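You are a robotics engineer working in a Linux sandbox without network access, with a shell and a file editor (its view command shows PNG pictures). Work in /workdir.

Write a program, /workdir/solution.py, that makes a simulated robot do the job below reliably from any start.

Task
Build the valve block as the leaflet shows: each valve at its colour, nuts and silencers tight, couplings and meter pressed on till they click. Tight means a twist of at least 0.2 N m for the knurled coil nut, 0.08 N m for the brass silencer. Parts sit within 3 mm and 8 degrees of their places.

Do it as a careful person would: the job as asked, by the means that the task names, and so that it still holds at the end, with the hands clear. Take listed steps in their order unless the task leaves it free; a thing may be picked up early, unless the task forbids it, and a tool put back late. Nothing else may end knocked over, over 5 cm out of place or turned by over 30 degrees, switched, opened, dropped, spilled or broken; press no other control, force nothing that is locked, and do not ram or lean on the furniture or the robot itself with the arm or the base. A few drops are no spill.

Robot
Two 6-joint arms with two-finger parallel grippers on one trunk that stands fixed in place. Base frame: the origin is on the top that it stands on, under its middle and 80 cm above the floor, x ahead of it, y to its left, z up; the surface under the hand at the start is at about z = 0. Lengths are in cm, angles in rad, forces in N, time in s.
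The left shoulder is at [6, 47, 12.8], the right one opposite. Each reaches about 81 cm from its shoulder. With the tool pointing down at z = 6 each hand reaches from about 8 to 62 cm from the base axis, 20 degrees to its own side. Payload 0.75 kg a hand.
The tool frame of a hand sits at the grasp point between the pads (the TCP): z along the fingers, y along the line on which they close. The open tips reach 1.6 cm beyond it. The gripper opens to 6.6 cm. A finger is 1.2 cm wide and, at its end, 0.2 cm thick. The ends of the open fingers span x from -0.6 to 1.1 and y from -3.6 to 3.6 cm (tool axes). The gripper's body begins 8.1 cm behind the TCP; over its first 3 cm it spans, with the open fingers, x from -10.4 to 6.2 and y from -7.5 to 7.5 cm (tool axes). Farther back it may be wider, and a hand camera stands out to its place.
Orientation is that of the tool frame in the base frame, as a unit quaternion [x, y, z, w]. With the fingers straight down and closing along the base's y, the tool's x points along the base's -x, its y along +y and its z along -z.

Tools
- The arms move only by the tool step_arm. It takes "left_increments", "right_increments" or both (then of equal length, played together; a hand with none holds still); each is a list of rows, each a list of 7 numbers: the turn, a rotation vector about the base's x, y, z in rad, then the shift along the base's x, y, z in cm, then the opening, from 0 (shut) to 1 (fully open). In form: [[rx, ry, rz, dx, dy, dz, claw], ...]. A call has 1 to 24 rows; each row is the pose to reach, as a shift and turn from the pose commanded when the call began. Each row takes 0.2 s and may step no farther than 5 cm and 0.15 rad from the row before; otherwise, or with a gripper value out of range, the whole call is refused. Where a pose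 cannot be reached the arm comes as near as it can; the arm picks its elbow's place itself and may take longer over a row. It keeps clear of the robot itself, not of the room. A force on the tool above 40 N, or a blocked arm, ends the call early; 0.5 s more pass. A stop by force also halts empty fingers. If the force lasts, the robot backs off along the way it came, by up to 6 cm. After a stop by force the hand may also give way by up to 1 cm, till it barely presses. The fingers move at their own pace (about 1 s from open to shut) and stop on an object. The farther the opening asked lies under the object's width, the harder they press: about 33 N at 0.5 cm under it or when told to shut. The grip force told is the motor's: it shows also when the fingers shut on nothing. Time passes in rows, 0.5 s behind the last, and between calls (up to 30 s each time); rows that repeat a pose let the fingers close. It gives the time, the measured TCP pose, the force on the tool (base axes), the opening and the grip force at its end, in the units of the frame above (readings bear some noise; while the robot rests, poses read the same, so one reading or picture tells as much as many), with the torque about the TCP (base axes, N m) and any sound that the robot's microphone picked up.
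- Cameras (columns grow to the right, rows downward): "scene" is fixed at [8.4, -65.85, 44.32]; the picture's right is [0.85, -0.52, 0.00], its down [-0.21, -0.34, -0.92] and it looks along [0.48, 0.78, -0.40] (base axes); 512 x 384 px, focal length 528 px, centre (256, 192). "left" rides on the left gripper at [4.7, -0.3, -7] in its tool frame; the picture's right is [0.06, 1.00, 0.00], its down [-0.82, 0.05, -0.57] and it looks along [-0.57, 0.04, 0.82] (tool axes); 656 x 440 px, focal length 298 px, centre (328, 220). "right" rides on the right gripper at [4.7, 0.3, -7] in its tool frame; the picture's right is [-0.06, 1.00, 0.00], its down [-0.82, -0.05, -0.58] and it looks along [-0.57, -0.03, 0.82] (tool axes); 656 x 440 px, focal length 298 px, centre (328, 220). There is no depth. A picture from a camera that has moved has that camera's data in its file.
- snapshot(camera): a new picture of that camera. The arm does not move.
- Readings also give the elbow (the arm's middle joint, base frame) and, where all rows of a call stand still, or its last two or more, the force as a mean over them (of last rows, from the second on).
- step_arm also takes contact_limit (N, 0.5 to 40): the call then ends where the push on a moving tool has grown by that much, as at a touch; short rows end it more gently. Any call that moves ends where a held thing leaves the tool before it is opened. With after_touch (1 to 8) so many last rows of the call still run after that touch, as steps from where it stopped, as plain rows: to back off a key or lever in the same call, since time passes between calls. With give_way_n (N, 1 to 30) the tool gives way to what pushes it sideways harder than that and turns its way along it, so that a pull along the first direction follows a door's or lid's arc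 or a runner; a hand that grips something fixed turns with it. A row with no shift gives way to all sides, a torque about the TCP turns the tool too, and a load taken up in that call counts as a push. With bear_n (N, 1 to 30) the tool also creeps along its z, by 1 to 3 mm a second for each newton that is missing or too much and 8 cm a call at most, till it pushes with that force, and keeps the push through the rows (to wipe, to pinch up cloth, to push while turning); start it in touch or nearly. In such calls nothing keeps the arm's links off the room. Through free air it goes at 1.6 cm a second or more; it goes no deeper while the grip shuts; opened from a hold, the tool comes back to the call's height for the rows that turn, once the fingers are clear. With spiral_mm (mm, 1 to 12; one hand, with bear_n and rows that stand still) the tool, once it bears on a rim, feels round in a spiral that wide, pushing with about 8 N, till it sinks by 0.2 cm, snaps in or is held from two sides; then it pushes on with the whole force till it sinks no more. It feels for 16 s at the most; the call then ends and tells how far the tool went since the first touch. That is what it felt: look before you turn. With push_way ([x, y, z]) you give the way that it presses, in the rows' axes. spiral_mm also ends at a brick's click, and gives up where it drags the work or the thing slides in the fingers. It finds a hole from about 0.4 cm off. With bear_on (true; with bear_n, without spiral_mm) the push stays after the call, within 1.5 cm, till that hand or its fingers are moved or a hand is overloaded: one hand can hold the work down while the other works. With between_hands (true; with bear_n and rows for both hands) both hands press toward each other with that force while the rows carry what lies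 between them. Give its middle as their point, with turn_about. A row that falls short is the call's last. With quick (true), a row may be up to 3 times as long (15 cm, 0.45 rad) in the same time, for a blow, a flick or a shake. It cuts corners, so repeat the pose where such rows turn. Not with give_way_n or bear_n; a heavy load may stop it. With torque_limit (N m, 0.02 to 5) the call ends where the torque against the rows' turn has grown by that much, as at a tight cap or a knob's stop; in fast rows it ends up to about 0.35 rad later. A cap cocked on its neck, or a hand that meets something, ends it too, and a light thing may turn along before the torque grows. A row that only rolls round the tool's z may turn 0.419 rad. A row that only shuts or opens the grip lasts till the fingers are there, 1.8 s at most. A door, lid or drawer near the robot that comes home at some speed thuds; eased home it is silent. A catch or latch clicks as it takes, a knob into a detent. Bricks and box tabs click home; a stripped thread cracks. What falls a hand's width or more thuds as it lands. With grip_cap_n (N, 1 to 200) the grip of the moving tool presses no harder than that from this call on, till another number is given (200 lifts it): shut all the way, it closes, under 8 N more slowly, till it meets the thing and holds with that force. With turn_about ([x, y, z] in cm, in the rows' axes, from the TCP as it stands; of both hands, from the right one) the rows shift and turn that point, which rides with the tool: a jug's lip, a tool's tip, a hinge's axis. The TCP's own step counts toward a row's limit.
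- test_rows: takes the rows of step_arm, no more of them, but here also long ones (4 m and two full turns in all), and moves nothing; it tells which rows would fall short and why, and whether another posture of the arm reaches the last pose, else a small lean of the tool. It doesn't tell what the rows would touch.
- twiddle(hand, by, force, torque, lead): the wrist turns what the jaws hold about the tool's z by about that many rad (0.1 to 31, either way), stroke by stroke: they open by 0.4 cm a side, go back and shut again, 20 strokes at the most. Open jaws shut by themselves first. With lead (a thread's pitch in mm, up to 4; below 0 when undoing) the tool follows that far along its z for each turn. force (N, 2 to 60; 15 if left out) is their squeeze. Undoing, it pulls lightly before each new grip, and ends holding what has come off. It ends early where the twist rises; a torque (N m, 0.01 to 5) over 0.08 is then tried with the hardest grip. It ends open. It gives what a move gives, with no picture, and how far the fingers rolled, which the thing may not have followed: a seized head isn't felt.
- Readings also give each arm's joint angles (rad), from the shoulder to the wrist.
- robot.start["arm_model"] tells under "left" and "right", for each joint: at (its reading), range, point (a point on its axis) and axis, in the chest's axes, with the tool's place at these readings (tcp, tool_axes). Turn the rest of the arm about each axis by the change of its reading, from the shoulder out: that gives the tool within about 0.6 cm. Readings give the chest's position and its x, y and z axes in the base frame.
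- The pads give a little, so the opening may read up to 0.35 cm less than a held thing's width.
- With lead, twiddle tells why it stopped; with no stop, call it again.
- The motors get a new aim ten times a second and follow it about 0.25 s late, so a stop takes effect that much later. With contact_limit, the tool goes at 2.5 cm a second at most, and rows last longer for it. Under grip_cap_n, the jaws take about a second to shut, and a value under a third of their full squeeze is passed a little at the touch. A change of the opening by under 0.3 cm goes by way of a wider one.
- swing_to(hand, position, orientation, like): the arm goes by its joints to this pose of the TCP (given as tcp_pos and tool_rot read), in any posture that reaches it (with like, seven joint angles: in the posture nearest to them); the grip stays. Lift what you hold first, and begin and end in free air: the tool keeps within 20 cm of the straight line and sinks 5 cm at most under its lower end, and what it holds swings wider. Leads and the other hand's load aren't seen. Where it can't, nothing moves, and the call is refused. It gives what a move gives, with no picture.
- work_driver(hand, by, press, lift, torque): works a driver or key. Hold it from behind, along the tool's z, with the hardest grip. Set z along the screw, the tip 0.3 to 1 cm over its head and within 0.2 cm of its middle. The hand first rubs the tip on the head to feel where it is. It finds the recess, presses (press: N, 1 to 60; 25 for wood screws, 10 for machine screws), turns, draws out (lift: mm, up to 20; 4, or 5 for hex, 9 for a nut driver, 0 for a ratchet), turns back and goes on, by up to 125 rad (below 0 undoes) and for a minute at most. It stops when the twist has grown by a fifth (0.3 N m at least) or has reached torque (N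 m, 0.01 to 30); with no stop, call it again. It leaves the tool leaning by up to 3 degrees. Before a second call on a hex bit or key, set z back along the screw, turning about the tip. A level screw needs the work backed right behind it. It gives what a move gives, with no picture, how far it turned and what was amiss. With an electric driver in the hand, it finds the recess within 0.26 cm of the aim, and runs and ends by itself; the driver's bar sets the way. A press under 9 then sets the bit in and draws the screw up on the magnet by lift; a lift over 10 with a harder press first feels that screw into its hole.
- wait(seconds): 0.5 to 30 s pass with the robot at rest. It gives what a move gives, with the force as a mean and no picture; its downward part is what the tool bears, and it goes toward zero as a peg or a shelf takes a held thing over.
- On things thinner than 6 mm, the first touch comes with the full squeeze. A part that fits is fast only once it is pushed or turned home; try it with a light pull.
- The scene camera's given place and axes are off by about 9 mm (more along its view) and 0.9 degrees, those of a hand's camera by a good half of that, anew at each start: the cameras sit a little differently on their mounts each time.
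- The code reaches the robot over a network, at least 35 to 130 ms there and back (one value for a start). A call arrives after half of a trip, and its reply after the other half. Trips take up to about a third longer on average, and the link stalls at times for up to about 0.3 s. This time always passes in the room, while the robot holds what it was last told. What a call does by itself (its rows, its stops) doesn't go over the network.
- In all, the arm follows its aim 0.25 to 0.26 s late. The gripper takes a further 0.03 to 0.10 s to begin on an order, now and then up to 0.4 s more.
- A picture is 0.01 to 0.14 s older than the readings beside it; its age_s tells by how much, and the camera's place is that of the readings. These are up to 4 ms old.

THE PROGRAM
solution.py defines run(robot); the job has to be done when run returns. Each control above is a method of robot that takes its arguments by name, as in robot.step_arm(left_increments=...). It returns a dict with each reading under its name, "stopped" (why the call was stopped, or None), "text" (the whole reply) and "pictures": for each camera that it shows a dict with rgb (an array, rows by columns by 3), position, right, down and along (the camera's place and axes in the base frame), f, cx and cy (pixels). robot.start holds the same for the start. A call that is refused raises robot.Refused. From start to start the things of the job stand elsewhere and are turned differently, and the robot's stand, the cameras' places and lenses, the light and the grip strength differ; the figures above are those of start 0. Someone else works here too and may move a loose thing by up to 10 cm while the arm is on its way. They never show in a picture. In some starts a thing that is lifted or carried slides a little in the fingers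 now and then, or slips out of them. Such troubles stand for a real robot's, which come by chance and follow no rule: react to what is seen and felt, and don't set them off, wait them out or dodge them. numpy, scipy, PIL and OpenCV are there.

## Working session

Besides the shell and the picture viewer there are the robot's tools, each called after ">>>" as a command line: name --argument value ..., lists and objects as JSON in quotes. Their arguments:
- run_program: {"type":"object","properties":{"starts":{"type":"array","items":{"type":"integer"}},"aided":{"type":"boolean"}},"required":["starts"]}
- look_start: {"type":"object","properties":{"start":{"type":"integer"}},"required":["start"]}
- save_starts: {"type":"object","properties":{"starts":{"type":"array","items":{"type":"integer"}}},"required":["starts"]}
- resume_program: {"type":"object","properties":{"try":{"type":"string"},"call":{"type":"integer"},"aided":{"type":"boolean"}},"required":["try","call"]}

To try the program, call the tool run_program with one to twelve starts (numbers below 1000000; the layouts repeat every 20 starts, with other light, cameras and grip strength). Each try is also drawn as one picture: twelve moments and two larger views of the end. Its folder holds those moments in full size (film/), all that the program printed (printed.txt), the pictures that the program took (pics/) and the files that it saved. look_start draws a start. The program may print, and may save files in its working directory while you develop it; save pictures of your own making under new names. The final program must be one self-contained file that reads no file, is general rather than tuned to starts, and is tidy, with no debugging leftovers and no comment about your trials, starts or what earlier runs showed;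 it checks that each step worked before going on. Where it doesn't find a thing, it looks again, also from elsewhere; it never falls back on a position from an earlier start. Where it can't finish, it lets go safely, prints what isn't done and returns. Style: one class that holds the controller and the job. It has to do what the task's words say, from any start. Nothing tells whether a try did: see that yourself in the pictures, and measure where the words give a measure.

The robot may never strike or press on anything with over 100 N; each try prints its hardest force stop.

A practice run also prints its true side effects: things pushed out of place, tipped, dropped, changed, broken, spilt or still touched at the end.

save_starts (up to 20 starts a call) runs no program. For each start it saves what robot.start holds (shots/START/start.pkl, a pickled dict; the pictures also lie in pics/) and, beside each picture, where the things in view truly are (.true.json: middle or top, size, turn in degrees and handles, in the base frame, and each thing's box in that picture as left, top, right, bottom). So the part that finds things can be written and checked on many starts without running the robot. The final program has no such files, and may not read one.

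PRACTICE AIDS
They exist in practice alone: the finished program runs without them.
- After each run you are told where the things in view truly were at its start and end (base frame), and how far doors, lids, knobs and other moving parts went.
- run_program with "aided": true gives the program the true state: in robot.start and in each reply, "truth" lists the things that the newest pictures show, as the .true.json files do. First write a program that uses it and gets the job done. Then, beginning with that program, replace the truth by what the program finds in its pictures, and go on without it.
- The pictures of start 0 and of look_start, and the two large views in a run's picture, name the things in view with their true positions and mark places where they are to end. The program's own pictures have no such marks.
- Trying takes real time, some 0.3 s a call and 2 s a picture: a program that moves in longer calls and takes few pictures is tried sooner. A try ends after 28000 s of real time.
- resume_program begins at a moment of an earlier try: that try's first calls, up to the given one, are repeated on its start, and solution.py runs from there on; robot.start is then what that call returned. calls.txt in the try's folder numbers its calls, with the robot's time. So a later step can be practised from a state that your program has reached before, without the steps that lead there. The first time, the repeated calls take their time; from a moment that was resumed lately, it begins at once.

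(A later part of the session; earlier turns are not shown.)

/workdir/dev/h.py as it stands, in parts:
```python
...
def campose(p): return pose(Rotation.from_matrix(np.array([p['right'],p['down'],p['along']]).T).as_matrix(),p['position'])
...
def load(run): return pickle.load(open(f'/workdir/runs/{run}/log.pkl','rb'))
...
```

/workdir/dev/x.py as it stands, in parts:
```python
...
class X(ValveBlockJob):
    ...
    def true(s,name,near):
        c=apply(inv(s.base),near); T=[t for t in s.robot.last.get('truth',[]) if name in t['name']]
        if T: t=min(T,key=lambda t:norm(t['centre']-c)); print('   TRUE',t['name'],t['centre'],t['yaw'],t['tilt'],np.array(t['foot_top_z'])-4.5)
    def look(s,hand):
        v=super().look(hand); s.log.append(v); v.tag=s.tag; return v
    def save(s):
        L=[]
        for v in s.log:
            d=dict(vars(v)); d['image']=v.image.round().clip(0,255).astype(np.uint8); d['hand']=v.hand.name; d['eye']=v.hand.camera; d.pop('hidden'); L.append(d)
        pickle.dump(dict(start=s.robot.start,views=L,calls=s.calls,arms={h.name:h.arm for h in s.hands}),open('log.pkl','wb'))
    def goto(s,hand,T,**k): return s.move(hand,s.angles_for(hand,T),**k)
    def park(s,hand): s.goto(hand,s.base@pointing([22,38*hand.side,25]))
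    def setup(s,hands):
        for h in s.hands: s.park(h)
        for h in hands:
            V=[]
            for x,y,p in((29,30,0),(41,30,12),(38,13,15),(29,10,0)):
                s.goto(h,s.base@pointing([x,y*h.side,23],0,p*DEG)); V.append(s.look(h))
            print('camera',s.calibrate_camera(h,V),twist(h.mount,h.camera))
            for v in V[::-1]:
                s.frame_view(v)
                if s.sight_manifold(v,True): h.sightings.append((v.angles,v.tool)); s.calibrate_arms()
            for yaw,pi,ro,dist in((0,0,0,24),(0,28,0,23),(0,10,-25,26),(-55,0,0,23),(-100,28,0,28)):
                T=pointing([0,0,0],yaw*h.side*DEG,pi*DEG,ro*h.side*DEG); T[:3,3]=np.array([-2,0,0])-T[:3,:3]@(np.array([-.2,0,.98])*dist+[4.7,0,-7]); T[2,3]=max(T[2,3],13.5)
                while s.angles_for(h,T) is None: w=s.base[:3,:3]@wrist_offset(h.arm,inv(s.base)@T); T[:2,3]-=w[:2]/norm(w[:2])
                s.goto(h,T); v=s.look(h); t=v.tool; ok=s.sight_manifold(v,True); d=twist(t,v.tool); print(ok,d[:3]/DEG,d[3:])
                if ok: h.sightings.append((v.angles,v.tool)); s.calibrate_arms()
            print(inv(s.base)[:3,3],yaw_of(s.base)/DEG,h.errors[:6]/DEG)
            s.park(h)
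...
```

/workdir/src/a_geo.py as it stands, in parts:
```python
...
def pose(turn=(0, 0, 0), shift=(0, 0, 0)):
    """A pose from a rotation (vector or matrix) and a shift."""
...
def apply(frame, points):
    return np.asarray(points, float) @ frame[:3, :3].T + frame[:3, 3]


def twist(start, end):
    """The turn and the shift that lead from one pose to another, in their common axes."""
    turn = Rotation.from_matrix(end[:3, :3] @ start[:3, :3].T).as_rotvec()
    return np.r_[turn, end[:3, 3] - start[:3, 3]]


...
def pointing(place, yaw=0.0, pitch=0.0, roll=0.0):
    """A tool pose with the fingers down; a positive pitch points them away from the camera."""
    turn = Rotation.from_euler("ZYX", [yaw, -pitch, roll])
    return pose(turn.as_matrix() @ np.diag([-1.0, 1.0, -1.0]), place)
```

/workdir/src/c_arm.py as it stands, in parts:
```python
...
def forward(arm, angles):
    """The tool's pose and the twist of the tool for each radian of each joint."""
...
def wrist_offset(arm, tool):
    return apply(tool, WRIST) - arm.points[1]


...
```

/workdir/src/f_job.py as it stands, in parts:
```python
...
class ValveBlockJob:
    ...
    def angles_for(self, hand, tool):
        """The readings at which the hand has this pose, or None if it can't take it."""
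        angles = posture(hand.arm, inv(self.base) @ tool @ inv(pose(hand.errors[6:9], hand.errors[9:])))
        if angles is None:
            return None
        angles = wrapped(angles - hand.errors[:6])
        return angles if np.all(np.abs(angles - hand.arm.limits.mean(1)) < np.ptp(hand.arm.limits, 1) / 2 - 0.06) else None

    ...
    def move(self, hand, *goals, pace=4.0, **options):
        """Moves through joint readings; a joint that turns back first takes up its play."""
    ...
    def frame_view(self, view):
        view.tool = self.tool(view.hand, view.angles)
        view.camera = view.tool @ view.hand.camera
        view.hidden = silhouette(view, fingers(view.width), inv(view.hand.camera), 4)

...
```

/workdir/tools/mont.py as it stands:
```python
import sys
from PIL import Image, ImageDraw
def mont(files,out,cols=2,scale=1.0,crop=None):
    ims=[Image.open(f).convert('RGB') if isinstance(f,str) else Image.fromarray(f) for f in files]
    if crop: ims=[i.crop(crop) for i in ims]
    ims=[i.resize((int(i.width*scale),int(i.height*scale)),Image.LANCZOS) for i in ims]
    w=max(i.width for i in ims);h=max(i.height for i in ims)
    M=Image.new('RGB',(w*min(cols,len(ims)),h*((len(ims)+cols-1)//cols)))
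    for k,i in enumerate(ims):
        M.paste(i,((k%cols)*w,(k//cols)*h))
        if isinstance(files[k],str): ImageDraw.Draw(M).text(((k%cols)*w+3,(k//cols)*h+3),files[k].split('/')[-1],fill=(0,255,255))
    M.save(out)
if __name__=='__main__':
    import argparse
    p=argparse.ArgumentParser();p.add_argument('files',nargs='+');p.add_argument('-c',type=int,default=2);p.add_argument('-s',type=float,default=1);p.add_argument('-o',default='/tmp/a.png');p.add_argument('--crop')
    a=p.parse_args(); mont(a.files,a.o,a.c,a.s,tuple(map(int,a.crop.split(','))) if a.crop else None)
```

```bash
cd /workdir; grep -v "settle\|held score" runs/014_start29/printed.txt | cut -c1-400 | head -150
```

```text
coupling score 0.83 [-0.14 -0.02 -0.  ] arrive [-0.04  0.08 -0.41]
 at score 0.81 [-0.01  0.05 -0.  ] in hand [-0.09  0.06  2.42]
shut t 167.2 F [-0.9, -1.0, 3.7] M [0.08, 0.11, -0.02] w 1.4 27.8 lag [-0.13 -0.79 -0.24  0.14  0.31 -0.03]  
up t 170.2 F [0.3, 0.1, -5.3] M [0.12, -0.21, 0.02] w 1.4 27.8 lag [-0.04  1.32 -0.3   0.24  0.29 -0.24]  
  part at [-4.57 -0.04  1.86] rot [ 0.07 -0.5  -1.19] block True drift [-0.08 -0.05  0.06]
   TRUE outlet coupling [25.5, 0.0, 7.7] -60.0 0 [1.9 4.5]
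{'bear_n': 6, 'spiral_mm': 4} t 181.0 F [2.4, 6.4, 2.9] M [-0.19, 0.18, -0.03] w 1.4 28.1 lag [-0.04  0.21  1.03  0.05 -2.21 -0.33] stopped in row 2 (right hand): it sank and bears again, or is held from two sides; the commanded pose is now the measured one ['the right tool went since the first touch: [0.02, 0.04, -0.56]']
   moved [-0.02  0.11 -1.49]
   keys ['stopped', 'text', 't', 'the right tool went since the first touch', 'chest position', 'chest axes', 'stopped in row 2 (right hand)', 'truth', 'pictures']
  part at [-4.59  0.04  0.38] rot [ 0.37 -0.43 -0.44] block True drift [-0.   -0.06 -0.01]
   TRUE outlet coupling [25.5, 0.1, 6.3] -61.0 1 [0.5 3.1]
{'bear_n': 10} t 183.3 F [0.5, 2.1, 12.8] M [-0.38, 0.23, -0.01] w 1.4 28.3 lag [-0.01 -0.19  0.7  -0.05 -1.01  0.04]  ['heard: snap']
   moved [ 0.04  0.02 -0.2 ]
   keys ['stopped', 'text', 't', 'chest position', 'chest axes', 'heard', 'truth', 'pictures']
  part at [-4.59  0.07  0.2 ] rot [ 0.82 -0.62  0.77] block True drift [-0.01 -0.02  0.03]
   TRUE outlet coupling [25.5, 0.1, 6.1] -62.0 1 [0.3 2.9]
{'bear_n': 15} t 185.7 F [-1.1, -2.5, 17.7] M [-0.44, 0.25, 0.0] w 1.39 28.0 lag [-0.   -0.13  0.31  0.06 -0.65 -0.  ]  
   moved [ 0.04  0.09 -0.03]
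   keys ['stopped', 'text', 't', 'chest position', 'chest axes', 'truth', 'pictures']
  part at [-4.57  0.09  0.18] rot [ 1.18 -0.84  3.05] block True drift [-0.05 -0.09 -0.02]
   TRUE outlet coupling [25.5, 0.2, 6.1] -62.0 0 [0.3 2.9]
{'bear_n': 20} t 188.1 F [-3.2, -8.2, 20.0] M [-0.54, 0.26, 0.01] w 1.31 28.4 lag [-0.06  0.36  0.21 -0.18 -0.78 -0.1 ]  
   moved [ 0.15  0.09 -0.45]
   keys ['stopped', 'text', 't', 'chest position', 'chest axes', 'truth', 'pictures']
  part at [-4.17  0.05 -0.25] rot [ 1.47 -1.16 -7.66] block True drift [-0.04 -0.1   0.02]
   TRUE outlet coupling [25.5, 0.3, 6.1] -64.0 1 [0.3 2.9]
{'bear_n': 28} t 190.4 F [-4.1, -7.5, 30.8] M [-0.81, 0.33, -0.03] w 1.3 28.3 lag [-0.05  0.08  0.55 -0.01 -1.25  0.11]  
   moved [ 0.1   0.12 -0.34]
   keys ['stopped', 'text', 't', 'chest position', 'chest axes', 'truth', 'pictures']
  part at [-3.84  0.06 -0.58] rot [ 1.84 -1.54  3.43] block True drift [-0.04 -0.11  0.02]
   TRUE outlet coupling [25.6, 0.4, 6.1] -65.0 1 [0.3 2.9]
open t 192.2 F [-0.9, 0.7, 22.1] M [-0.55, 0.11, -0.07] w 2.97 0.2 lag [ 0.27  0.28 -0.57  0.19 -1.34 -0.05]  
   block True drift [ 0.02 -0.05 -0.05] tool [-4.55  0.02  8.3 ] axis [-0.18 -0.23] coupling [-4.6  -0.01  0.14] 0.81
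   TRUE outlet coupling [25.6, 0.4, 6.1] -65.0 1 [0.3 2.9]
coupling score 0.88 [-0.22 -0.14 -0.  ] arrive [-0.54 -0.46 -0.49]
 at score 0.87 [ 0.01  0.03 -0.  ] in hand [-0.01 -0.07  2.55]
shut t 206.4 F [0.0, -0.5, -0.6] M [0.1, -0.21, 0.06] w 1.39 28.2 lag [ 0.24  3.54  1.15 -0.1  -2.22  0.47]  
up t 209.3 F [0.8, 0.7, -5.5] M [0.18, -0.09, 0.02] w 1.39 27.5 lag [ 0.19  2.23  3.06  0.04 -3.08  0.21]  
  part at [-4.55 -5.95  1.91] rot [ -0.41  -0.22 -10.61] block True drift [0.01 0.02 0.03]
   TRUE outlet coupling [25.8, -5.5, 7.7] 125.0 1 [1.9 4.5]
{'bear_n': 20, 'spiral_mm': 4} t 222.5 F [2.3, 6.2, 3.8] M [-0.23, 0.12, -0.01] w 1.3 28.5 lag [ 0.12  2.86  4.65  0.05 -7.79  0.75] stopped in row 2 (right hand): it sank and bears again, or is held from two sides; the commanded pose is now the measured one ['the right tool went since the first touch: [-0.08, -0.03, -2.21]', 'heard: snap']
   moved [-0.02  0.04 -2.63]
   keys ['stopped', 'text', 't', 'the right tool went since the first touch', 'chest position', 'chest axes', 'heard', 'stopped in row 2 (right hand)', 'truth', 'pictures']
  part at [-4.28 -6.04 -0.75] rot [  0.97  -0.22 -11.39] block True drift [-0.02 -0.04 -0.03]
   TRUE outlet coupling [25.6, -5.5, 6.1] 126.0 1 [0.3 2.9]
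open t 224.1 F [-0.1, 0.1, 0.9] M [0.03, -0.1, -0.03] w 2.99 0.0 lag [ 0.04  0.06 -0.1   0.24  0.06 -0.08]  
   block True drift [-0.01 -0.04 -0.04] tool [-4.69 -5.88 10.69] axis [-0.58  0.05] coupling [-4.6  -6.01  0.08] 0.87
   TRUE outlet coupling [25.6, -5.5, 6.1] 126.0 0 [0.3 2.9]
silencer score 0.66 [-0.23 -0.14 -0.  ] arrive [-0.21  0.02 -0.71]
 at score 0.5 [0.01 0.01 0.  ] in hand [-0.01 -0.    2.18]
shut t 235.6 F [0.2, -1.1, -0.2] M [-0.01, 0.09, -0.03] w 1.55 28.6 lag [ 0.34 -0.3   0.37 -0.15  0.36  0.36]  
up t 238.5 F [-0.3, -0.2, -5.7] M [0.2, -0.07, -0.02] w 1.57 27.8 lag [ 0.13  0.97 -0.48  0.38  0.32 -0.15]  
  part at [ -4.14 -11.75   1.42] rot [-0.36 -0.72 -1.15] block True drift [0.01 0.14 0.06]
   TRUE brass silencer [26.1, -11.3, 7.4] -91.0 0 [1.4 4.4]
{'bear_n': 5, 'spiral_mm': 3} t 260.7 F [8.6, 17.2, 5.1] M [-0.1, 0.17, -0.05] w 1.57 27.9 lag [-0.58  0.35  1.02  0.65 -2.78 -1.09]  ['the right tool went since the first touch: [0.13, 0.09, -0.2]']
   moved [ 0.13  0.18 -1.21]
   keys ['stopped', 'text', 't', 'the right tool went since the first touch', 'chest position', 'chest axes', 'truth', 'pictures']
  part at [ -4.03 -11.66   0.19] rot [ 0.69 -0.97  2.24] block True drift [-0.01 -0.12 -0.03]
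   TRUE brass silencer [26.1, -11.2, 6.4] -92.0 0 [0.4 3.4]
roll {'torque_limit': 0.07} t 268.6 F [4.4, 10.1, 4.6] M [0.19, -0.08, -0.02] w 1.57 28.1 lag [-0.44 -0.89  1.47  1.   -1.82 -1.01]  
   rolled 2.32 moved [-0.07 -0.16 -0.05]
   block False drift [0. 0. 0.] tool [ -4.24 -11.85   2.32] axis [0.31 2.14] silencer [ -4.1  -11.8    0.51] 0.35
   TRUE brass silencer [26.0, -11.5, 6.3] 134.0 0 [0.3 3.3]
roll {} t 273.3 F [2.1, 4.4, -2.3] M [0.2, -0.18, 0.03] w 3.06 0.1 lag [-0.22 -0.4   2.39  0.25 -1.57  0.13]  
   rolled -5.78 moved [-0.09 -0.14 -0.49]
   block False drift [0. 0. 0.] tool [ -4.46 -12.47   1.55] axis [0.05 0.37] silencer [ -4.11 -11.79   0.54] 0.39
   TRUE brass silencer [26.0, -11.5, 6.4] -123.0 0 [0.4 3.4]
shut t 278.3 F [3.0, 1.4, 2.7] M [-0.09, 0.09, -0.02] w 1.21 27.5 lag [-0.47 -1.14  2.52  0.1  -1.69 -0.03]  
roll {'torque_limit': 0.07} t 284.3 F [1.5, 1.0, 1.3] M [-0.18, 0.19, -0.06] w 0.0 21.8 lag [0. 0. 0. 0. 0. 0.] stopped in row 13 (right hand): the held thing left the tool; the commanded pose is now the measured one 
   rolled 1.4 moved [ 0.73 -0.8  -0.03]
   block True drift [ 0.17 -0.03 -0.11] tool [ -2.83 -12.34   2.96] axis [ 1.92 -0.66] silencer [ -4.1  -11.8    0.33] 0.44
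   TRUE brass silencer [25.9, -11.2, 6.4] -162.0 0 [0.4 3.4]
roll {} t 285.7 F [2.3, 4.3, 1.8] M [-0.16, 0.16, -0.04] w 0.0 21.5 lag [-0.07  0.02 -0.01  0.1  -0.13 -0.47]  
   rolled 0.04 moved [-0.1  -0.   -0.01]
   block False drift [0. 0. 0.] tool [ -2.78 -12.27   2.94] axis [ 1.45 -0.89] silencer [ -4.1  -11.8    0.37] 0.42
   TRUE brass silencer [25.9, -11.2, 6.4] -162.0 0 [0.4 3.4]
roll {} t 287.1 F [3.4, 4.5, 1.9] M [-0.17, 0.21, -0.03] w 0.0 21.5 lag [-0.07 -0.01  0.04  0.03 -0.16 -0.43]  
   rolled 0.05 moved [-0.14 -0.09  0.  ]
   block False drift [0. 0. 0.] tool [ -2.77 -12.29   2.94] axis [ 1.46 -0.91] silencer [ -4.1  -11.8    0.39] 0.44
   TRUE brass silencer [25.9, -11.2, 6.4] -162.0 0 [0.4 3.4]
roll {} t 288.4 F [0.2, 2.2, 0.7] M [-0.08, 0.11, -0.01] w 0.0 21.8 lag [-0.03  0.03  0.01 -0.18 -0.2  -0.48]  
   rolled 0.05 moved [-0.1  -0.06 -0.01]
   block False drift [0. 0. 0.] tool [ -2.74 -12.32   2.95] axis [ 1.59 -0.97] silencer [ -4.1  -11.8    0.37] 0.44
   TRUE brass silencer [25.9, -11.2, 6.4] -162.0 0 [0.4 3.4]
roll {} t 289.9 F [0.5, 1.1, 0.4] M [-0.17, 0.12, -0.01] w 0.0 21.7 lag [-0.13  0.    0.04  0.01 -0.19 -0.48]  
   rolled 0.05 moved [-0.13 -0.05 -0.01]
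   block False drift [0. 0. 0.] tool [ -2.74 -12.36   2.94] axis [ 1.5  -0.96] silencer [ -4.1  -11.8    0.31] 0.45
   TRUE brass silencer [25.9, -11.2, 6.4] -162.0 0 [0.4 3.4]
roll {} t 291.1 F [-0.3, -1.2, 0.1] M [0.17, -0.21, 0.1] w 0.0 22.0 lag [-0.17 -0.01  0.01 -0.08 -0.05 -0.62]  
   rolled 0.05 moved [-0.1  -0.06  0.01]
   block False drift [0. 0. 0.] tool [ -2.73 -12.39   2.95] axis [ 1.58 -1.06] silencer [ -4.1  -11.8    0.36] 0.58
   TRUE brass silencer [25.9, -11.2, 6.4] -162.0 0 [0.4 3.4]
roll {} t 292.5 F [1.6, 0.4, 1.5] M [-0.11, 0.16, -0.01] w 0.0 22.1 lag [-0.11 -0.    0.04 -0.29 -0.09 -0.5 ]  
   rolled 0.05 moved [-0.08 -0.04 -0.01]
   block False drift [0. 0. 0.] tool [ -2.71 -12.42   2.94] axis [ 1.66 -1.09] silencer [ -4.1  -11.8    0.39] 0.6
   TRUE brass silencer [25.9, -11.2, 6.4] -162.0 0 [0.4 3.4]
roll {} t 293.8 F [-0.8, -3.6, -0.7] M [0.16, -0.2, 0.08] w 0.0 21.5 lag [-0.17  0.03 -0.01 -0.24  0.04 -0.68]  
   rolled 0.05 moved [-0.08 -0.05  0.  ]
   block False drift [0. 0. 0.] tool [ -2.66 -12.45   2.95] axis [ 1.67 -1.12] silencer [ -4.1  -11.8    0.33] 0.0
   TRUE brass silencer [25.9, -11.2, 6.4] -162.0 0 [0.4 3.4]
roll {} t 295.2 F [1.4, 0.2, 1.6] M [0.02, 0.09, -0.01] w 0.0 22.3 lag [-0.07  0.02  0.02 -0.47  0.04 -0.05]  
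   rolled 0.06 moved [-0.13 -0.03 -0.  ]
   block False drift [0. 0. 0.] tool [ -2.63 -12.46   2.94] axis [ 1.77 -1.19] silencer [ -4.1  -11.8    0.33] 0.0
   TRUE brass silencer [25.9, -11.2, 6.4] -162.0 0 [0.4 3.4]
open t 297.0 F [-0.8, -3.1, -1.0] M [0.1, -0.1, 0.03] w 3.01 0.1 lag [ 0.1  -0.19  0.28  0.42 -0.21  0.05]  
meter score 0.7 [-0.54 -0.09 -0.01] arrive [ 0.39 -0.48  0.73]
 at score 0.43 [-0.01  0.03 -0.01] in hand [0.04 0.06 3.34]
shut t 314.3 F [-1.9, 1.1, 3.8] M [0.02, -0.09, 0.0] w 3.8 28.1 lag [-0.28  0.19 -1.27  1.16  1.83 -0.88]  
up t 317.0 F [2.1, -2.0, -5.0] M [-0.11, -0.18, 0.01] w 3.8 27.7 lag [-0.07  2.18 -1.11  0.65  1.63  0.03]  
  part at [-1.38 11.68  2.14] rot [ 0.16  0.09 -0.19] block True drift [ 0.21 -0.18  0.18]
  part at [-1.63 11.84  1.56] rot [-0.07  0.43 -2.38] block True drift [ 0.    0.01 -0.06]
  part at [-1.59 11.96  1.59] rot [0.5  0.48 0.  ] block True drift [-0.    0.02  0.06]
{'bear_n': 6, 'spiral_mm': 4} t 327.3 F [3.4, -4.6, 6.6] M [0.39, 0.43, -0.01] w 3.8 27.9 lag [-0.62  1.81 -0.19  1.23 -0.32 -0.87] stopped in row 2 (left hand): it sank and bears again, or is held from two sides; the commanded pose is now the measured one ['the left tool went since the first touch: [0.02, 0.0, -0.1]', 'heard: snap']
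   moved [ 0.12 -0.18 -1.3 ]
   keys ['stopped', 'text', 't', 'the left tool went since the first touch', 'chest position', 'chest axes', 'heard', 'stopped in row 2 (left hand)', 'truth', 'pictures']
  part at [-1.53 11.78  0.32] rot [0.82 1.05 0.56] block True drift [-0.02  0.   -0.01]
{'bear_n': 10} t 329.6 F [0.6, -0.1, 13.5] M [0.36, 0.44, 0.0] w 3.8 28.0 lag [ 0.04 -0.28  0.46 -0.12 -0.74  0.1 ]  
   moved [ 0.08 -0.05 -0.  ]
   keys ['stopped', 'text', 't', 'chest position', 'chest axes', 'truth', 'pictures']
  part at [-1.52 11.75  0.34] rot [0.42 0.74 1.13] block True drift [-0.02  0.02  0.02]
{'bear_n': 15} t 332.0 F [-1.4, 2.4, 15.7] M [0.35, 0.42, 0.06] w 3.8 27.9 lag [-0.05 -0.27  0.45  0.13 -0.79 -0.09]  
   moved [ 0.09 -0.08 -0.02]
   keys ['stopped', 'text', 't', 'chest position', 'chest axes', 'truth', 'pictures']
  part at [-1.48 11.72  0.29] rot [-0.3   0.35 -2.09] block True drift [-0.03  0.05 -0.01]
{'bear_n': 20} t 334.4 F [-4.1, 5.4, 20.6] M [0.36, 0.34, 0.05] w 3.8 27.7 lag [ 0.04 -0.07  0.15 -0.07 -0.42  0.08]  
   moved [ 0.09 -0.09  0.  ]
   keys ['stopped', 'text', 't', 'chest position', 'chest axes', 'truth', 'pictures']
  part at [-1.48 11.71  0.28] rot [-0.58  0.16  7.5 ] block True drift [-0.04  0.06 -0.02]
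{'bear_n': 28} t 336.7 F [-6.1, 8.9, 29.4] M [0.31, 0.38, 0.02] w 3.8 28.5 lag [ 0.04  0.03  0.56  0.07 -1.41  0.03]  
   moved [ 0.11 -0.19 -0.28]
   keys ['stopped', 'text', 't', 'chest position', 'chest axes', 'truth', 'pictures']
  part at [-1.46 11.46  0.02] rot [-1.34 -0.32  2.59] block True drift [-0.06  0.09  0.03]
open t 338.3 F [-0.5, -0.9, 5.6] M [0.23, 0.33, 0.0] w 5.51 0.1 lag [-0.08  1.95  0.58 -0.11 -1.18  0.04]  
   block True drift [-0.04  0.14 -0.05] tool [-1.78 12.53 10.19] axis [-1.04  0.69] meter [-1.52 11.82  0.2 ] 0.95
```

```bash
cd /workdir; cat > tools/k6.py <<'E'
import sys; sys.path.insert(0,'/workdir/dev')
from h import *
for run in('012_start9','012_start29'):
  D=load(run)
  for hand in('left','right'):
    arm=D['arms'][hand]; T=[];L=[];Q=[]
    for c in D['calls']:
        if c['hand']!=hand: continue
        if c['opt'] or c['stopped']: break
        J=forward(arm,c['angles'])[1]; tau=J[:3].T@np.array(c['M'])+J[3:].T@np.array(c['F'])/100
        T.append(tau);L.append((c['angles']-c['aim'])/DEG);Q.append(c['angles'])
    T=np.array(T);L=np.array(L);Q=np.array(Q); print(run,hand,len(T))
    for j in range(6):
        A=np.c_[T[:,j],np.ones(len(T))]; k=np.linalg.lstsq(A,L[:,j],rcond=None)[0]; print('  j',j,'deg/Nm %.2f off %.2f resid %.3f sd lag %.3f  tau range %.2f %.2f'%(*k,np.std(A@k-L[:,j]),np.std(L[:,j]),T[:,j].min(),T[:,j].max()))
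E
python3 tools/k6.py
```

```text
012_start9 left 23
  j 0 deg/Nm 0.32 off -0.28 resid 0.390 sd lag 0.412  tau range -0.91 1.43
  j 1 deg/Nm 0.16 off -0.33 resid 0.924 sd lag 0.948  tau range -2.99 2.28
  j 2 deg/Nm 0.20 off 0.79 resid 0.894 sd lag 1.022  tau range -4.10 3.58
  j 3 deg/Nm 0.62 off 0.31 resid 0.396 sd lag 0.403  tau range -0.17 0.35
  j 4 deg/Nm -0.12 off -0.15 resid 0.749 sd lag 0.781  tau range -3.52 2.95
  j 5 deg/Nm -2.24 off -0.22 resid 0.530 sd lag 0.536  tau range -0.05 0.10
012_start9 right 28
  j 0 deg/Nm 0.27 off -0.17 resid 0.265 sd lag 0.279  tau range -0.72 1.20
  j 1 deg/Nm 0.05 off 0.68 resid 0.832 sd lag 0.835  tau range -2.37 2.85
  j 2 deg/Nm 0.16 off -0.05 resid 0.478 sd lag 0.656  tau range -4.25 4.29
  j 3 deg/Nm 1.33 off 0.21 resid 0.380 sd lag 0.416  tau range -0.31 0.33
  j 4 deg/Nm -0.09 off 0.09 resid 0.413 sd lag 0.452  tau range -3.67 3.20
  j 5 deg/Nm -4.71 off -0.46 resid 0.329 sd lag 0.353  tau range -0.05 0.06
012_start29 left 24
  j 0 deg/Nm 0.10 off -0.09 resid 0.334 sd lag 0.337  tau range -0.93 1.24
  j 1 deg/Nm 0.17 off -0.47 resid 0.794 sd lag 0.815  tau range -1.63 2.37
  j 2 deg/Nm 0.10 off 0.83 resid 0.974 sd lag 1.002  tau range -4.49 3.63
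  j 3 deg/Nm 1.71 off 0.19 resid 0.412 sd lag 0.491  tau range -0.32 0.33
  j 4 deg/Nm -0.02 off -0.10 resid 0.807 sd lag 0.808  tau range -3.73 3.11
  j 5 deg/Nm -2.39 off -0.07 resid 0.469 sd lag 0.476  tau range -0.06 0.08
012_start29 right 22
  j 0 deg/Nm 0.13 off -0.14 resid 0.225 sd lag 0.233  tau range -0.75 1.20
  j 1 deg/Nm 0.12 off -0.11 resid 0.732 sd lag 0.749  tau range -1.88 2.74
  j 2 deg/Nm 0.18 off 0.44 resid 0.759 sd lag 0.904  tau range -4.44 3.99
  j 3 deg/Nm 0.45 off 0.24 resid 0.437 sd lag 0.441  tau range -0.29 0.30
  j 4 deg/Nm -0.10 off -0.10 resid 0.632 sd lag 0.657  tau range -3.79 3.17
  j 5 deg/Nm -3.12 off -0.25 resid 0.300 sd lag 0.314  tau range -0.05 0.04
```

```bash
cd /workdir; cat tools/p1.py | head -40; python3 - <<'E'
import json,glob,numpy as np
for s in range(20):
    T={}
    for f in glob.glob(f'shots/{s}/pics/*.true.json'):
        for t in json.load(open(f)): T[t['name'],tuple(t['centre'])]=t
    P=[t for t in T.values() if t['name']!='valve block' and any(k in t['name'] for k in('valve','coil','coupl','silen','meter'))]
    c=np.array([t['centre'] for t in P]); print(s,len(P),'x',c[:,0].min(),c[:,0].max(),'y',c[:,1].min(),c[:,1].max(),[(t['name'].split()[-1],t['centre'],t['tilt']) for t in P if t['tilt']>3])
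E
```

```text
import sys; sys.path.insert(0,'tools')
from m1 import *
out=pickle.load(open('/tmp/m1.pkl','rb'))
def slab(l,w,r,z):
    a=np.arange(5)*np.pi/8
    return np.vstack([np.c_[sx*(l-r)+r*np.cos(a+k*np.pi/2),sy*(w-r)+r*np.sin(a+k*np.pi/2),np.full(5,z)] for k,(sx,sy) in enumerate(((1,1),(-1,1),(-1,-1),(1,-1)))])
def m_gasket(p,a=None):
    g=SimpleNamespace(**p); return [body(slab(g.l,g.w,g.r,0),slab(g.l,g.w,g.r,g.h),tint='green'),face(ring(g.r1,g.h),'dark'),face(ring(g.r2,g.h,g.d),'dark')]
def m_valve(p,c):
    g=SimpleNamespace(**p); return [body(slab(g.l,g.w,g.r,0),slab(g.l,g.w,g.r,g.h),tint=c),face(ring(g.r1,g.h),'dark'),face(ring(g.r2,g.h,g.d),'dark'),face(slab(g.l,g.w,g.r,g.h),weight=.3),
      body(ring(g.br,-g.l,g.bz)[:,::-1],ring(g.br,-g.l-g.bl,g.bz)[:,::-1],tint='dark',weight=.3)]
def m_coil(p,a=None):
    g=SimpleNamespace(**p); return [body(ring(g.r,0),ring(g.r,g.h),tint='dark'),face(ring(g.r,g.h),weight=.3),face(ring(g.r1,g.h),'dark')]
def m_nut(p,a=None):
    g=SimpleNamespace(**p); return [body(ring(g.r,g.b),ring(g.r,g.h),weight=.5),face(ring(g.rt,g.h)),face(ring(g.r1,g.h)),body(ring(g.rb,0),ring(g.rb,g.b),weight=.3)]
def m_coupling(p,a=None):
    g=SimpleNamespace(**p); return [body(ring(g.r,g.b),ring(g.r,g.h-g.c),ring(g.r-g.c,g.h),tint='blue'),face(ring(g.r1,g.h),'dark'),body(ring(g.rb,0),ring(g.rb,g.b),weight=.2)]
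def m_silencer(p,a=None):
    g=SimpleNamespace(**p); return [body(ring(g.r0,g.b),ring(g.r1,g.h-g.c),ring(g.r1-g.c,g.h),tint='brass'),body(ring(g.r,0,corners=6),ring(g.r,g.b,corners=6),tint='brass'),face(ring(g.rt,g.h),weight=.3)]
def m_meter(p,a=None):
    g=SimpleNamespace(**p); return [body(ring(g.r,g.b),ring(g.r,g.h),tint='dark'),face(ring(g.rd,g.h),'light'),body(ring(g.rs,0),ring(g.rs,g.b),tint='brass',weight=.5)]
SPEC=dict(gasket=(m_gasket,dict(l=2.05,w=1.6,r=.3,h=.6,r1=.45,r2=.27,d=1.4),('h',)),
 valve=(m_valve,dict(l=2.05,w=1.6,r=.3,h=2.6,r1=.45,r2=.27,d=1.4,br=.4,bz=1.,bl=.3),()),
 coil=(m_coil,dict(r=1.5,h=2.6,r1=.45),()),nut=(m_nut,dict(r=1.3,b=.5,h=1.5,rt=1.25,r1=.45,rb=.8),()),
 coupling=(m_coupling,dict(r=.8,b=1.7,h=2.6,c=.1,r1=.33,rb=.8),()),silencer=(m_silencer,dict(r0=.8,r1=.62,b=1.,h=3.,c=.15,r=.92,rt=.5),()),
 meter=(m_meter,dict(r=2.1,b=2.2,h=3.9,rd=1.95,rs=1.1),()))
if __name__=='__main__':
  obj={k:[] for k in SPEC}
  for s in range(100,112):
    D=load(f'007_start{s}'); T={}
    for l in D['log']:
        for t in l['truth']: T[t['name'],tuple(t['centre'])]=t
    g=np.array(sorted([t['centre'] for t in D['start']['truth'] if 'gasket' in t['name']],key=lambda c:c[1])[1]); W=np.array([g[0]-12.1,g[1]-19.5,4.5])
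    V=[]
    for h in NOM:
        X,res=out[s,h]
        for i,C,sc,inf in res:
            if sc>.75: l=D['log'][i]; v=mkview(l['pic']); V.append((v,C,silhouette(v,finger(FP,l['read'][h+'_grip_width']),inv(X),4)|silhouette(v,block(BP),C,2)))
    for t in list(T.values())+[dict(name='meter',centre=W+[6,19.5,0],foot_top_z=[2.3],yaw=0,tilt=0)]:
        k=[k for k in SPEC if k in t['name']][-1]; k='gasket' if 'gasket' in t['name'] else kTraceback (most recent call last):
  File "<stdin>", line 5, in <module>
TypeError: string indices must be integers, not 'str'
```

```bash
cd /workdir; cat tools/m1.py | head -50; python3 - <<'E'
import json,glob,numpy as np
for s in range(20):
    T={}
    for f in glob.glob(f'shots/{s}/pics/*.true.json'):
        d=json.load(open(f))
        for t in (d if isinstance(d,list) else d['things']): T[t['name'],tuple(t['centre'])]=t
    P=[t for t in T.values() if t['name']!='valve block' and any(k in t['name'] for k in('valve','coil','coupl','silen','meter'))]
    c=np.array([t['centre'] for t in P]); print(s,len(P),'x',c[:,0].min(),c[:,0].max(),'y',c[:,1].min(),c[:,1].max(),[(t['name'].split()[-1],t['centre'],t['tilt']) for t in P if t['tilt']>3])
E
```

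```text
import sys; sys.path.insert(0,'dev')
from ba import *
src=open('tools/f2.py').read(); exec(src[src.index('NOM='):src.index('P=dict')])
src=open('tools/f3.py').read(); exec(src[src.index('def finger'):src.index('P.update')])
FP,FX=pickle.load(open('/tmp/fing.pkl','rb'))
BP=dict(x0=-6.,x1=3.,y0=-14.,y1=14.,H=2.2,mx=-2.8,mw=.25,ml=1.5,mz=.01,nx=-4.6,nh=1.43,gx=-1.5,gy=11.8,sy=-11.8,s1=-4.1,s2=1.1,sh=.82,st=7.03,dx=1.4,dh=1.15,lz0=-1.9,lz1=-.36,ll=2.1,lx=-6.01,hh=.3,hr=.69,nr=.31,sr=.38,tr=.38,tr2=.38,dr=.235,nt=.2,nc=.2)
def block(p,arg=None):
    g=SimpleNamespace(**p); M=[body(rectangle(g.x0,g.x1,g.y0,g.y1,0),rectangle(g.x0,g.x1,g.y0,g.y1,-g.H),weight=.05),face(rectangle(g.x0,g.x1,g.y0,g.y1,0),weight=.2)]
    def nip(x,y): return [body(ring(g.hr,0,x,y,6),ring(g.hr,g.hh,x,y,6),tint='brass'),body(ring(g.nr,g.hh,x,y),ring(g.nr,g.nh-g.nc,x,y),ring(g.nt,g.nh,x,y),tint='brass')]
    for y,c in zip((-6,0,6),('red','yellow','blue')):
        M+=[face(rectangle(g.mx-g.mw,g.mx+g.mw,y-g.ml,y+g.ml,g.mz),c),face([[g.lx,y-g.ll,g.lz0],[g.lx,y-g.ll,g.lz1],[g.lx,y+g.ll,g.lz1],[g.lx,y+g.ll,g.lz0]],c)]
        M+=nip(g.nx,y)+[body(ring(g.tr,0,0,y),ring(g.tr2,g.st-.1,0,y),ring(g.tr2-.1,g.st,0,y),weight=.5),body(ring(g.dr,0,g.dx,y),ring(g.dr,g.dh,g.dx,y),weight=.5)]
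    M+=nip(g.gx,g.gy)
    for x in(g.s1,g.s2): M+=[body(ring(g.sr,0,x,g.sy),ring(g.sr,g.sh-.08,x,g.sy),ring(g.sr-.08,g.sh,x,g.sy),tint='brass')]
    return M
def fingerfit(v,h,w):
    M=finger(FP,w); best=None
    for d in [(0,0,0),(.5,0,.5),(-.5,0,.5),(.5,0,-.5),(-.5,0,-.5)]:
        r=fit([(v,inv(NOM[h]),None)],M,np.eye(4),[.009]*3+[.4]*3,(30,15,8,4,2),start=pose(shift=d))
        if best is None or r.score>best.score: best=r
        if r.score>.9: break
    return best
def colour(view,tint):
    c=view.image/(view.image.sum(2,keepdims=True)+30); r,g,b=c[...,0],c[...,1],c[...,2]
    return {'red':(r-g-.15)/.1,'yellow':(np.minimum(g,r)-b-.14)/.1,'blue':(b-r-.1)/.1,'green':(g-r-.08)/.08}[tint].clip(0,1)
def blobs(view,tint,hidden):
    n,lab,st,c=cv2.connectedComponentsWithStats(((colour(view,tint)>.4)&~hidden).astype(np.uint8))
    return [(c[i],st[i,4]) for i in range(1,n) if 20<st[i,4]<2500]
def findblock(view,cam,hidden,M):
    "cam: camera pose in base"
    B=[blobs(view,t,hidden) for t in('red','yellow','blue')]; cands=[]
    ray=lambda u:cam[:3,:3]@np.r_[(u-view.centre)/view.focal,1]
    for (r,ar) in B[0]:
      for (b,ab) in B[2]:
        p,q=[ray(u)/-ray(u)[2] for u in(r,b)]; hgt=12/norm(q-p)
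        mid=cam[:3,3]+hgt*(p+q)/2
        if not -2<mid[2]<10: continue
        u=project(view,apply(inv(cam),mid))
        if not any(norm(y-u)<.12*norm(r-b) for y,_ in B[1]): continue
        fr=at(*mid,np.arctan2(q[1]-p[1],q[0]-p[0])-np.pi/2)
        for off in((2.8,0,0),(6,0,1.1)):
            for a in(0,-.07,.07): cands.append(fr@pose((0,a,0))@at(*off))
    best=None
    for fr in cands:
        r=fit([(view,inv(cam),hidden)],M,fr,[.1]*3+[3]*3,(14,8,4,2))
        if best is None or r.score>best.score: best=r
        if r.score>.75: break
    return best
if __name__=='__main__':
  M=block(BP); out={}
0 16 x 25.2 56.4 y -22.1 37.9 []
1 16 x 30.2 55.5 y -26.8 31.9 []
2 16 x 25.4 53.1 y -33.2 25.9 [('valve', [37.0, 25.9, 3.4], 18), ('coil', [53.1, -14.7, 2.8], 90)]
3 16 x 29.2 53.5 y -16.6 44.6 [('nut', [51.2, -15.3, 2.6], 53)]
4 16 x 25.1 55.4 y -38.0 20.8 [('valve', [41.0, 20.8, 3.4], 20)]
5 16 x 24.3 50.9 y -18.1 44.0 []
6 16 x 25.8 54.8 y -38.8 21.6 [('valve', [43.6, 21.6, 3.2], 14), ('nut', [51.7, -33.0, 2.3], 12)]
7 16 x 26.2 56.1 y -33.9 26.3 [('valve', [38.5, 26.3, 3.2], 19)]
8 16 x 22.1 49.2 y -23.0 36.8 [('valve', [36.3, 36.8, 3.1], 18), ('nut', [46.5, -22.8, 2.3], 13)]
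9 16 x 20.7 51.8 y -27.9 32.8 []
10 16 x 25.5 55.1 y -37.1 22.8 [('nut', [52.4, -16.2, 2.7], 90), ('nut', [52.0, -23.7, 2.7], 90)]
11 16 x 16.2 44.0 y -33.7 23.5 [('coil', [41.9, -5.3, 3.2], 22)]
12 16 x 15.7 47.0 y -33.0 28.7 [('nut', [41.3, -33.0, 2.5], 50)]
13 16 x 20.4 49.6 y -26.4 31.8 [('coil', [39.1, 31.7, 3.1], 18), ('nut', [47.0, -26.4, 2.7], 90)]
14 16 x 15.3 42.0 y -33.5 26.4 [('valve', [30.9, 26.4, 3.3], 16)]
15 16 x 26.3 52.4 y -22.1 39.0 [('coil', [51.7, 9.6, 3.2], 24), ('nut', [51.3, -11.2, 2.5], 52)]
16 16 x 25.7 56.7 y -27.9 26.0 []
17 16 x 27.7 55.7 y -37.8 20.7 [('valve', [40.5, 20.7, 3.4], 20)]
18 16 x 29.6 56.7 y -23.8 31.0 []
19 16 x 16.5 43.8 y -33.4 28.3 [('coil', [41.9, -2.5, 3.1], 21)]
```

```bash
cd /workdir; cat > tools/conv.py <<'E'
import sys; sys.path.insert(0,'/workdir/dev')
from h import *
out=pickle.load(open('/tmp/m1.pkl','rb')); ALL={}
for s in range(100,112):
    D=load(f'007_start{s}'); T={}
    for l in D['log']:
        for t in l['truth']: T[t['name'],tuple(t['centre'])]=t
    for f in glob.glob(f'/workdir/shots/{s-100}/pics/*.true.json'):
        import json; d=json.load(open(f))
        for t in (d if isinstance(d,list) else d['things']): T[t['name'],tuple(t['centre'])]=t
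    g=np.array(sorted([t['centre'] for t in T.values() if 'gasket' in t['name']],key=lambda c:c[1])[1]); W=at(g[0]-12.1,g[1]-19.5,4.5); V=[]
    for h in('left','right'):
        X,res=out[s,h]; good=[(i,C) for i,C,sc,inf in res if sc>.75]
        # hand-eye error from the views that show the block
        E=[inv(campose(D['log'][i]['pic']))@W@inv(C) for i,C in good]; e=np.median([twist(np.eye(4),x) for x in E],0); Cs=dict(good)
        idx=[i for i,l in enumerate(D['log']) if l.get('cam',l.get('hand'))==h]
        for k,i in enumerate(idx[:6]):
            l=D['log'][i]; cam=inv(Cs[i]) if i in Cs else inv(W)@campose(l['pic'])@pose(e[:3],e[3:])
            V.append(dict(rgb=l['pic']['rgb'],focal=l['pic']['f'],centre=np.array([l['pic']['cx'],l['pic']['cy']])-.5,camera=cam,eye=X,width=l['read'][h+'_grip_width'],hand=h,fitted=i in Cs,tcp=l['read'][h+'_tcp_pos']))
    ALL[s]=dict(views=V,W=W,truth=[dict(t,centre=np.array(t['centre'])-W[:3,3]) for t in T.values()])
    print(s,len(V),len(T),[(int(v['tcp'][0]),int(v['tcp'][1]),v['fitted']) for v in V[:6]])
pickle.dump(ALL,open('/workdir/dev/survey.pkl','wb'))
E
python3 - <<'E'
import pickle
D=pickle.load(open('/workdir/runs/007_start100/log.pkl','rb')); print(D['log'][0].keys())
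E
python3 tools/conv.py
```

```text
dict_keys(['cam', 'tag', 'pic', 'read', 'truth', 'cmd'])
100 12 16 [(16, 30, False), (28, 30, False), (40, 30, False), (37, 13, False), (28, 10, False), (17, 8, False)]
101 12 16 [(16, 30, False), (28, 30, False), (40, 30, False), (37, 13, False), (28, 10, False), (17, 8, False)]
102 12 16 [(17, 30, False), (29, 30, False), (40, 30, False), (37, 13, False), (28, 10, False), (16, 8, False)]
103 12 21 [(16, 30, False), (28, 30, False), (40, 30, False), (37, 13, False), (28, 10, False), (17, 8, False)]
104 12 17 [(16, 30, False), (28, 30, False), (40, 29, False), (37, 12, False), (29, 10, False), (16, 8, False)]
105 12 16 [(16, 29, False), (28, 30, False), (40, 30, False), (37, 13, False), (28, 10, False), (16, 8, False)]
106 12 16 [(16, 30, False), (28, 30, False), (40, 30, False), (37, 13, False), (28, 10, False), (16, 8, False)]
107 12 16 [(16, 30, False), (28, 30, False), (40, 30, False), (37, 13, False), (28, 10, False), (16, 8, False)]
108 12 16 [(17, 29, False), (28, 29, False), (40, 29, False), (37, 13, False), (28, 10, False), (16, 8, False)]
109 12 16 [(16, 30, False), (28, 30, False), (40, 30, False), (37, 13, False), (28, 10, False), (16, 9, False)]
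110 12 20 [(16, 30, False), (28, 30, False), (40, 30, False), (37, 13, False), (28, 10, False), (16, 8, False)]
111 12 21 [(16, 30, False), (28, 30, False), (40, 30, False), (37, 13, False), (28, 10, False), (16, 9, False)]
```

```bash
cd /workdir; python3 - <<'E'
s=open('dev/x.py').read()
s=s.replace("((29,30,0),(41,30,12),(38,13,15),(29,10,0))","((20,28,0),(31,32,0),(41,30,12),(38,12,15),(29,10,0))")
s=s.replace("v=super().look(hand); s.log.append(v); v.tag=s.tag; return v","v=super().look(hand); s.log.append(v); v.tag=s.tag; v.truth=s.robot.last.get('truth'); return v")
s=s.replace("pickle.dump(dict(start=s.robot.start,","pickle.dump(dict(base=s.base,start=s.robot.start,")
open('dev/x.py','w').write(s)
E
cat > solution.py <<'E'
import sys; sys.path.insert(0,'/workdir/dev')
from x import *
def run(robot):
    s=X(robot); s.tag='survey'; s.setup(s.hands)
    try:
        T={}
        for v in s.log:
            s.frame_view(v)
            for t in v.truth: T[t['name'],tuple(t['centre'])]=t
        seen=set()
        P=[]
        for t in T.values():
            if t['name']=='valve block' or not any(k in t['name'] for k in('valve','coil','coupl','silen','meter')): continue
            if t['tilt']>3 or t['name'] not in seen and 'red' not in t['name']: P.append(t)
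            if t['tilt']<=3: seen.add(t['name'])
        for h in s.hands:
            for t in P:
                if (t['centre'][1]>0)!=(h.side>0): continue
                c=apply(s.base,t['centre'])
                for yaw in((0,-60*h.side) if t['tilt']>3 else (0,)):
                    for pitch in(0,12,24,36):
                        G=pointing(c,yaw*DEG,pitch*DEG)@at(0,0,-7.3)
                        if s.angles_for(h,G) is not None: break
                    else: continue
                    up=G.copy(); up[2,3]=13
                    while s.angles_for(h,up) is None: w=s.base[:3,:3]@wrist_offset(h.arm,inv(s.base)@up); up[:2,3]-=w[:2]/norm(w[:2])
                    s.move(h,s.angles_for(h,up),s.angles_for(h,G)); s.tag=t['name']; v=s.look(h); v.target=t; s.goto(h,up)
            s.park(h)
    finally: s.save()
E
```

```text
(no output)
```

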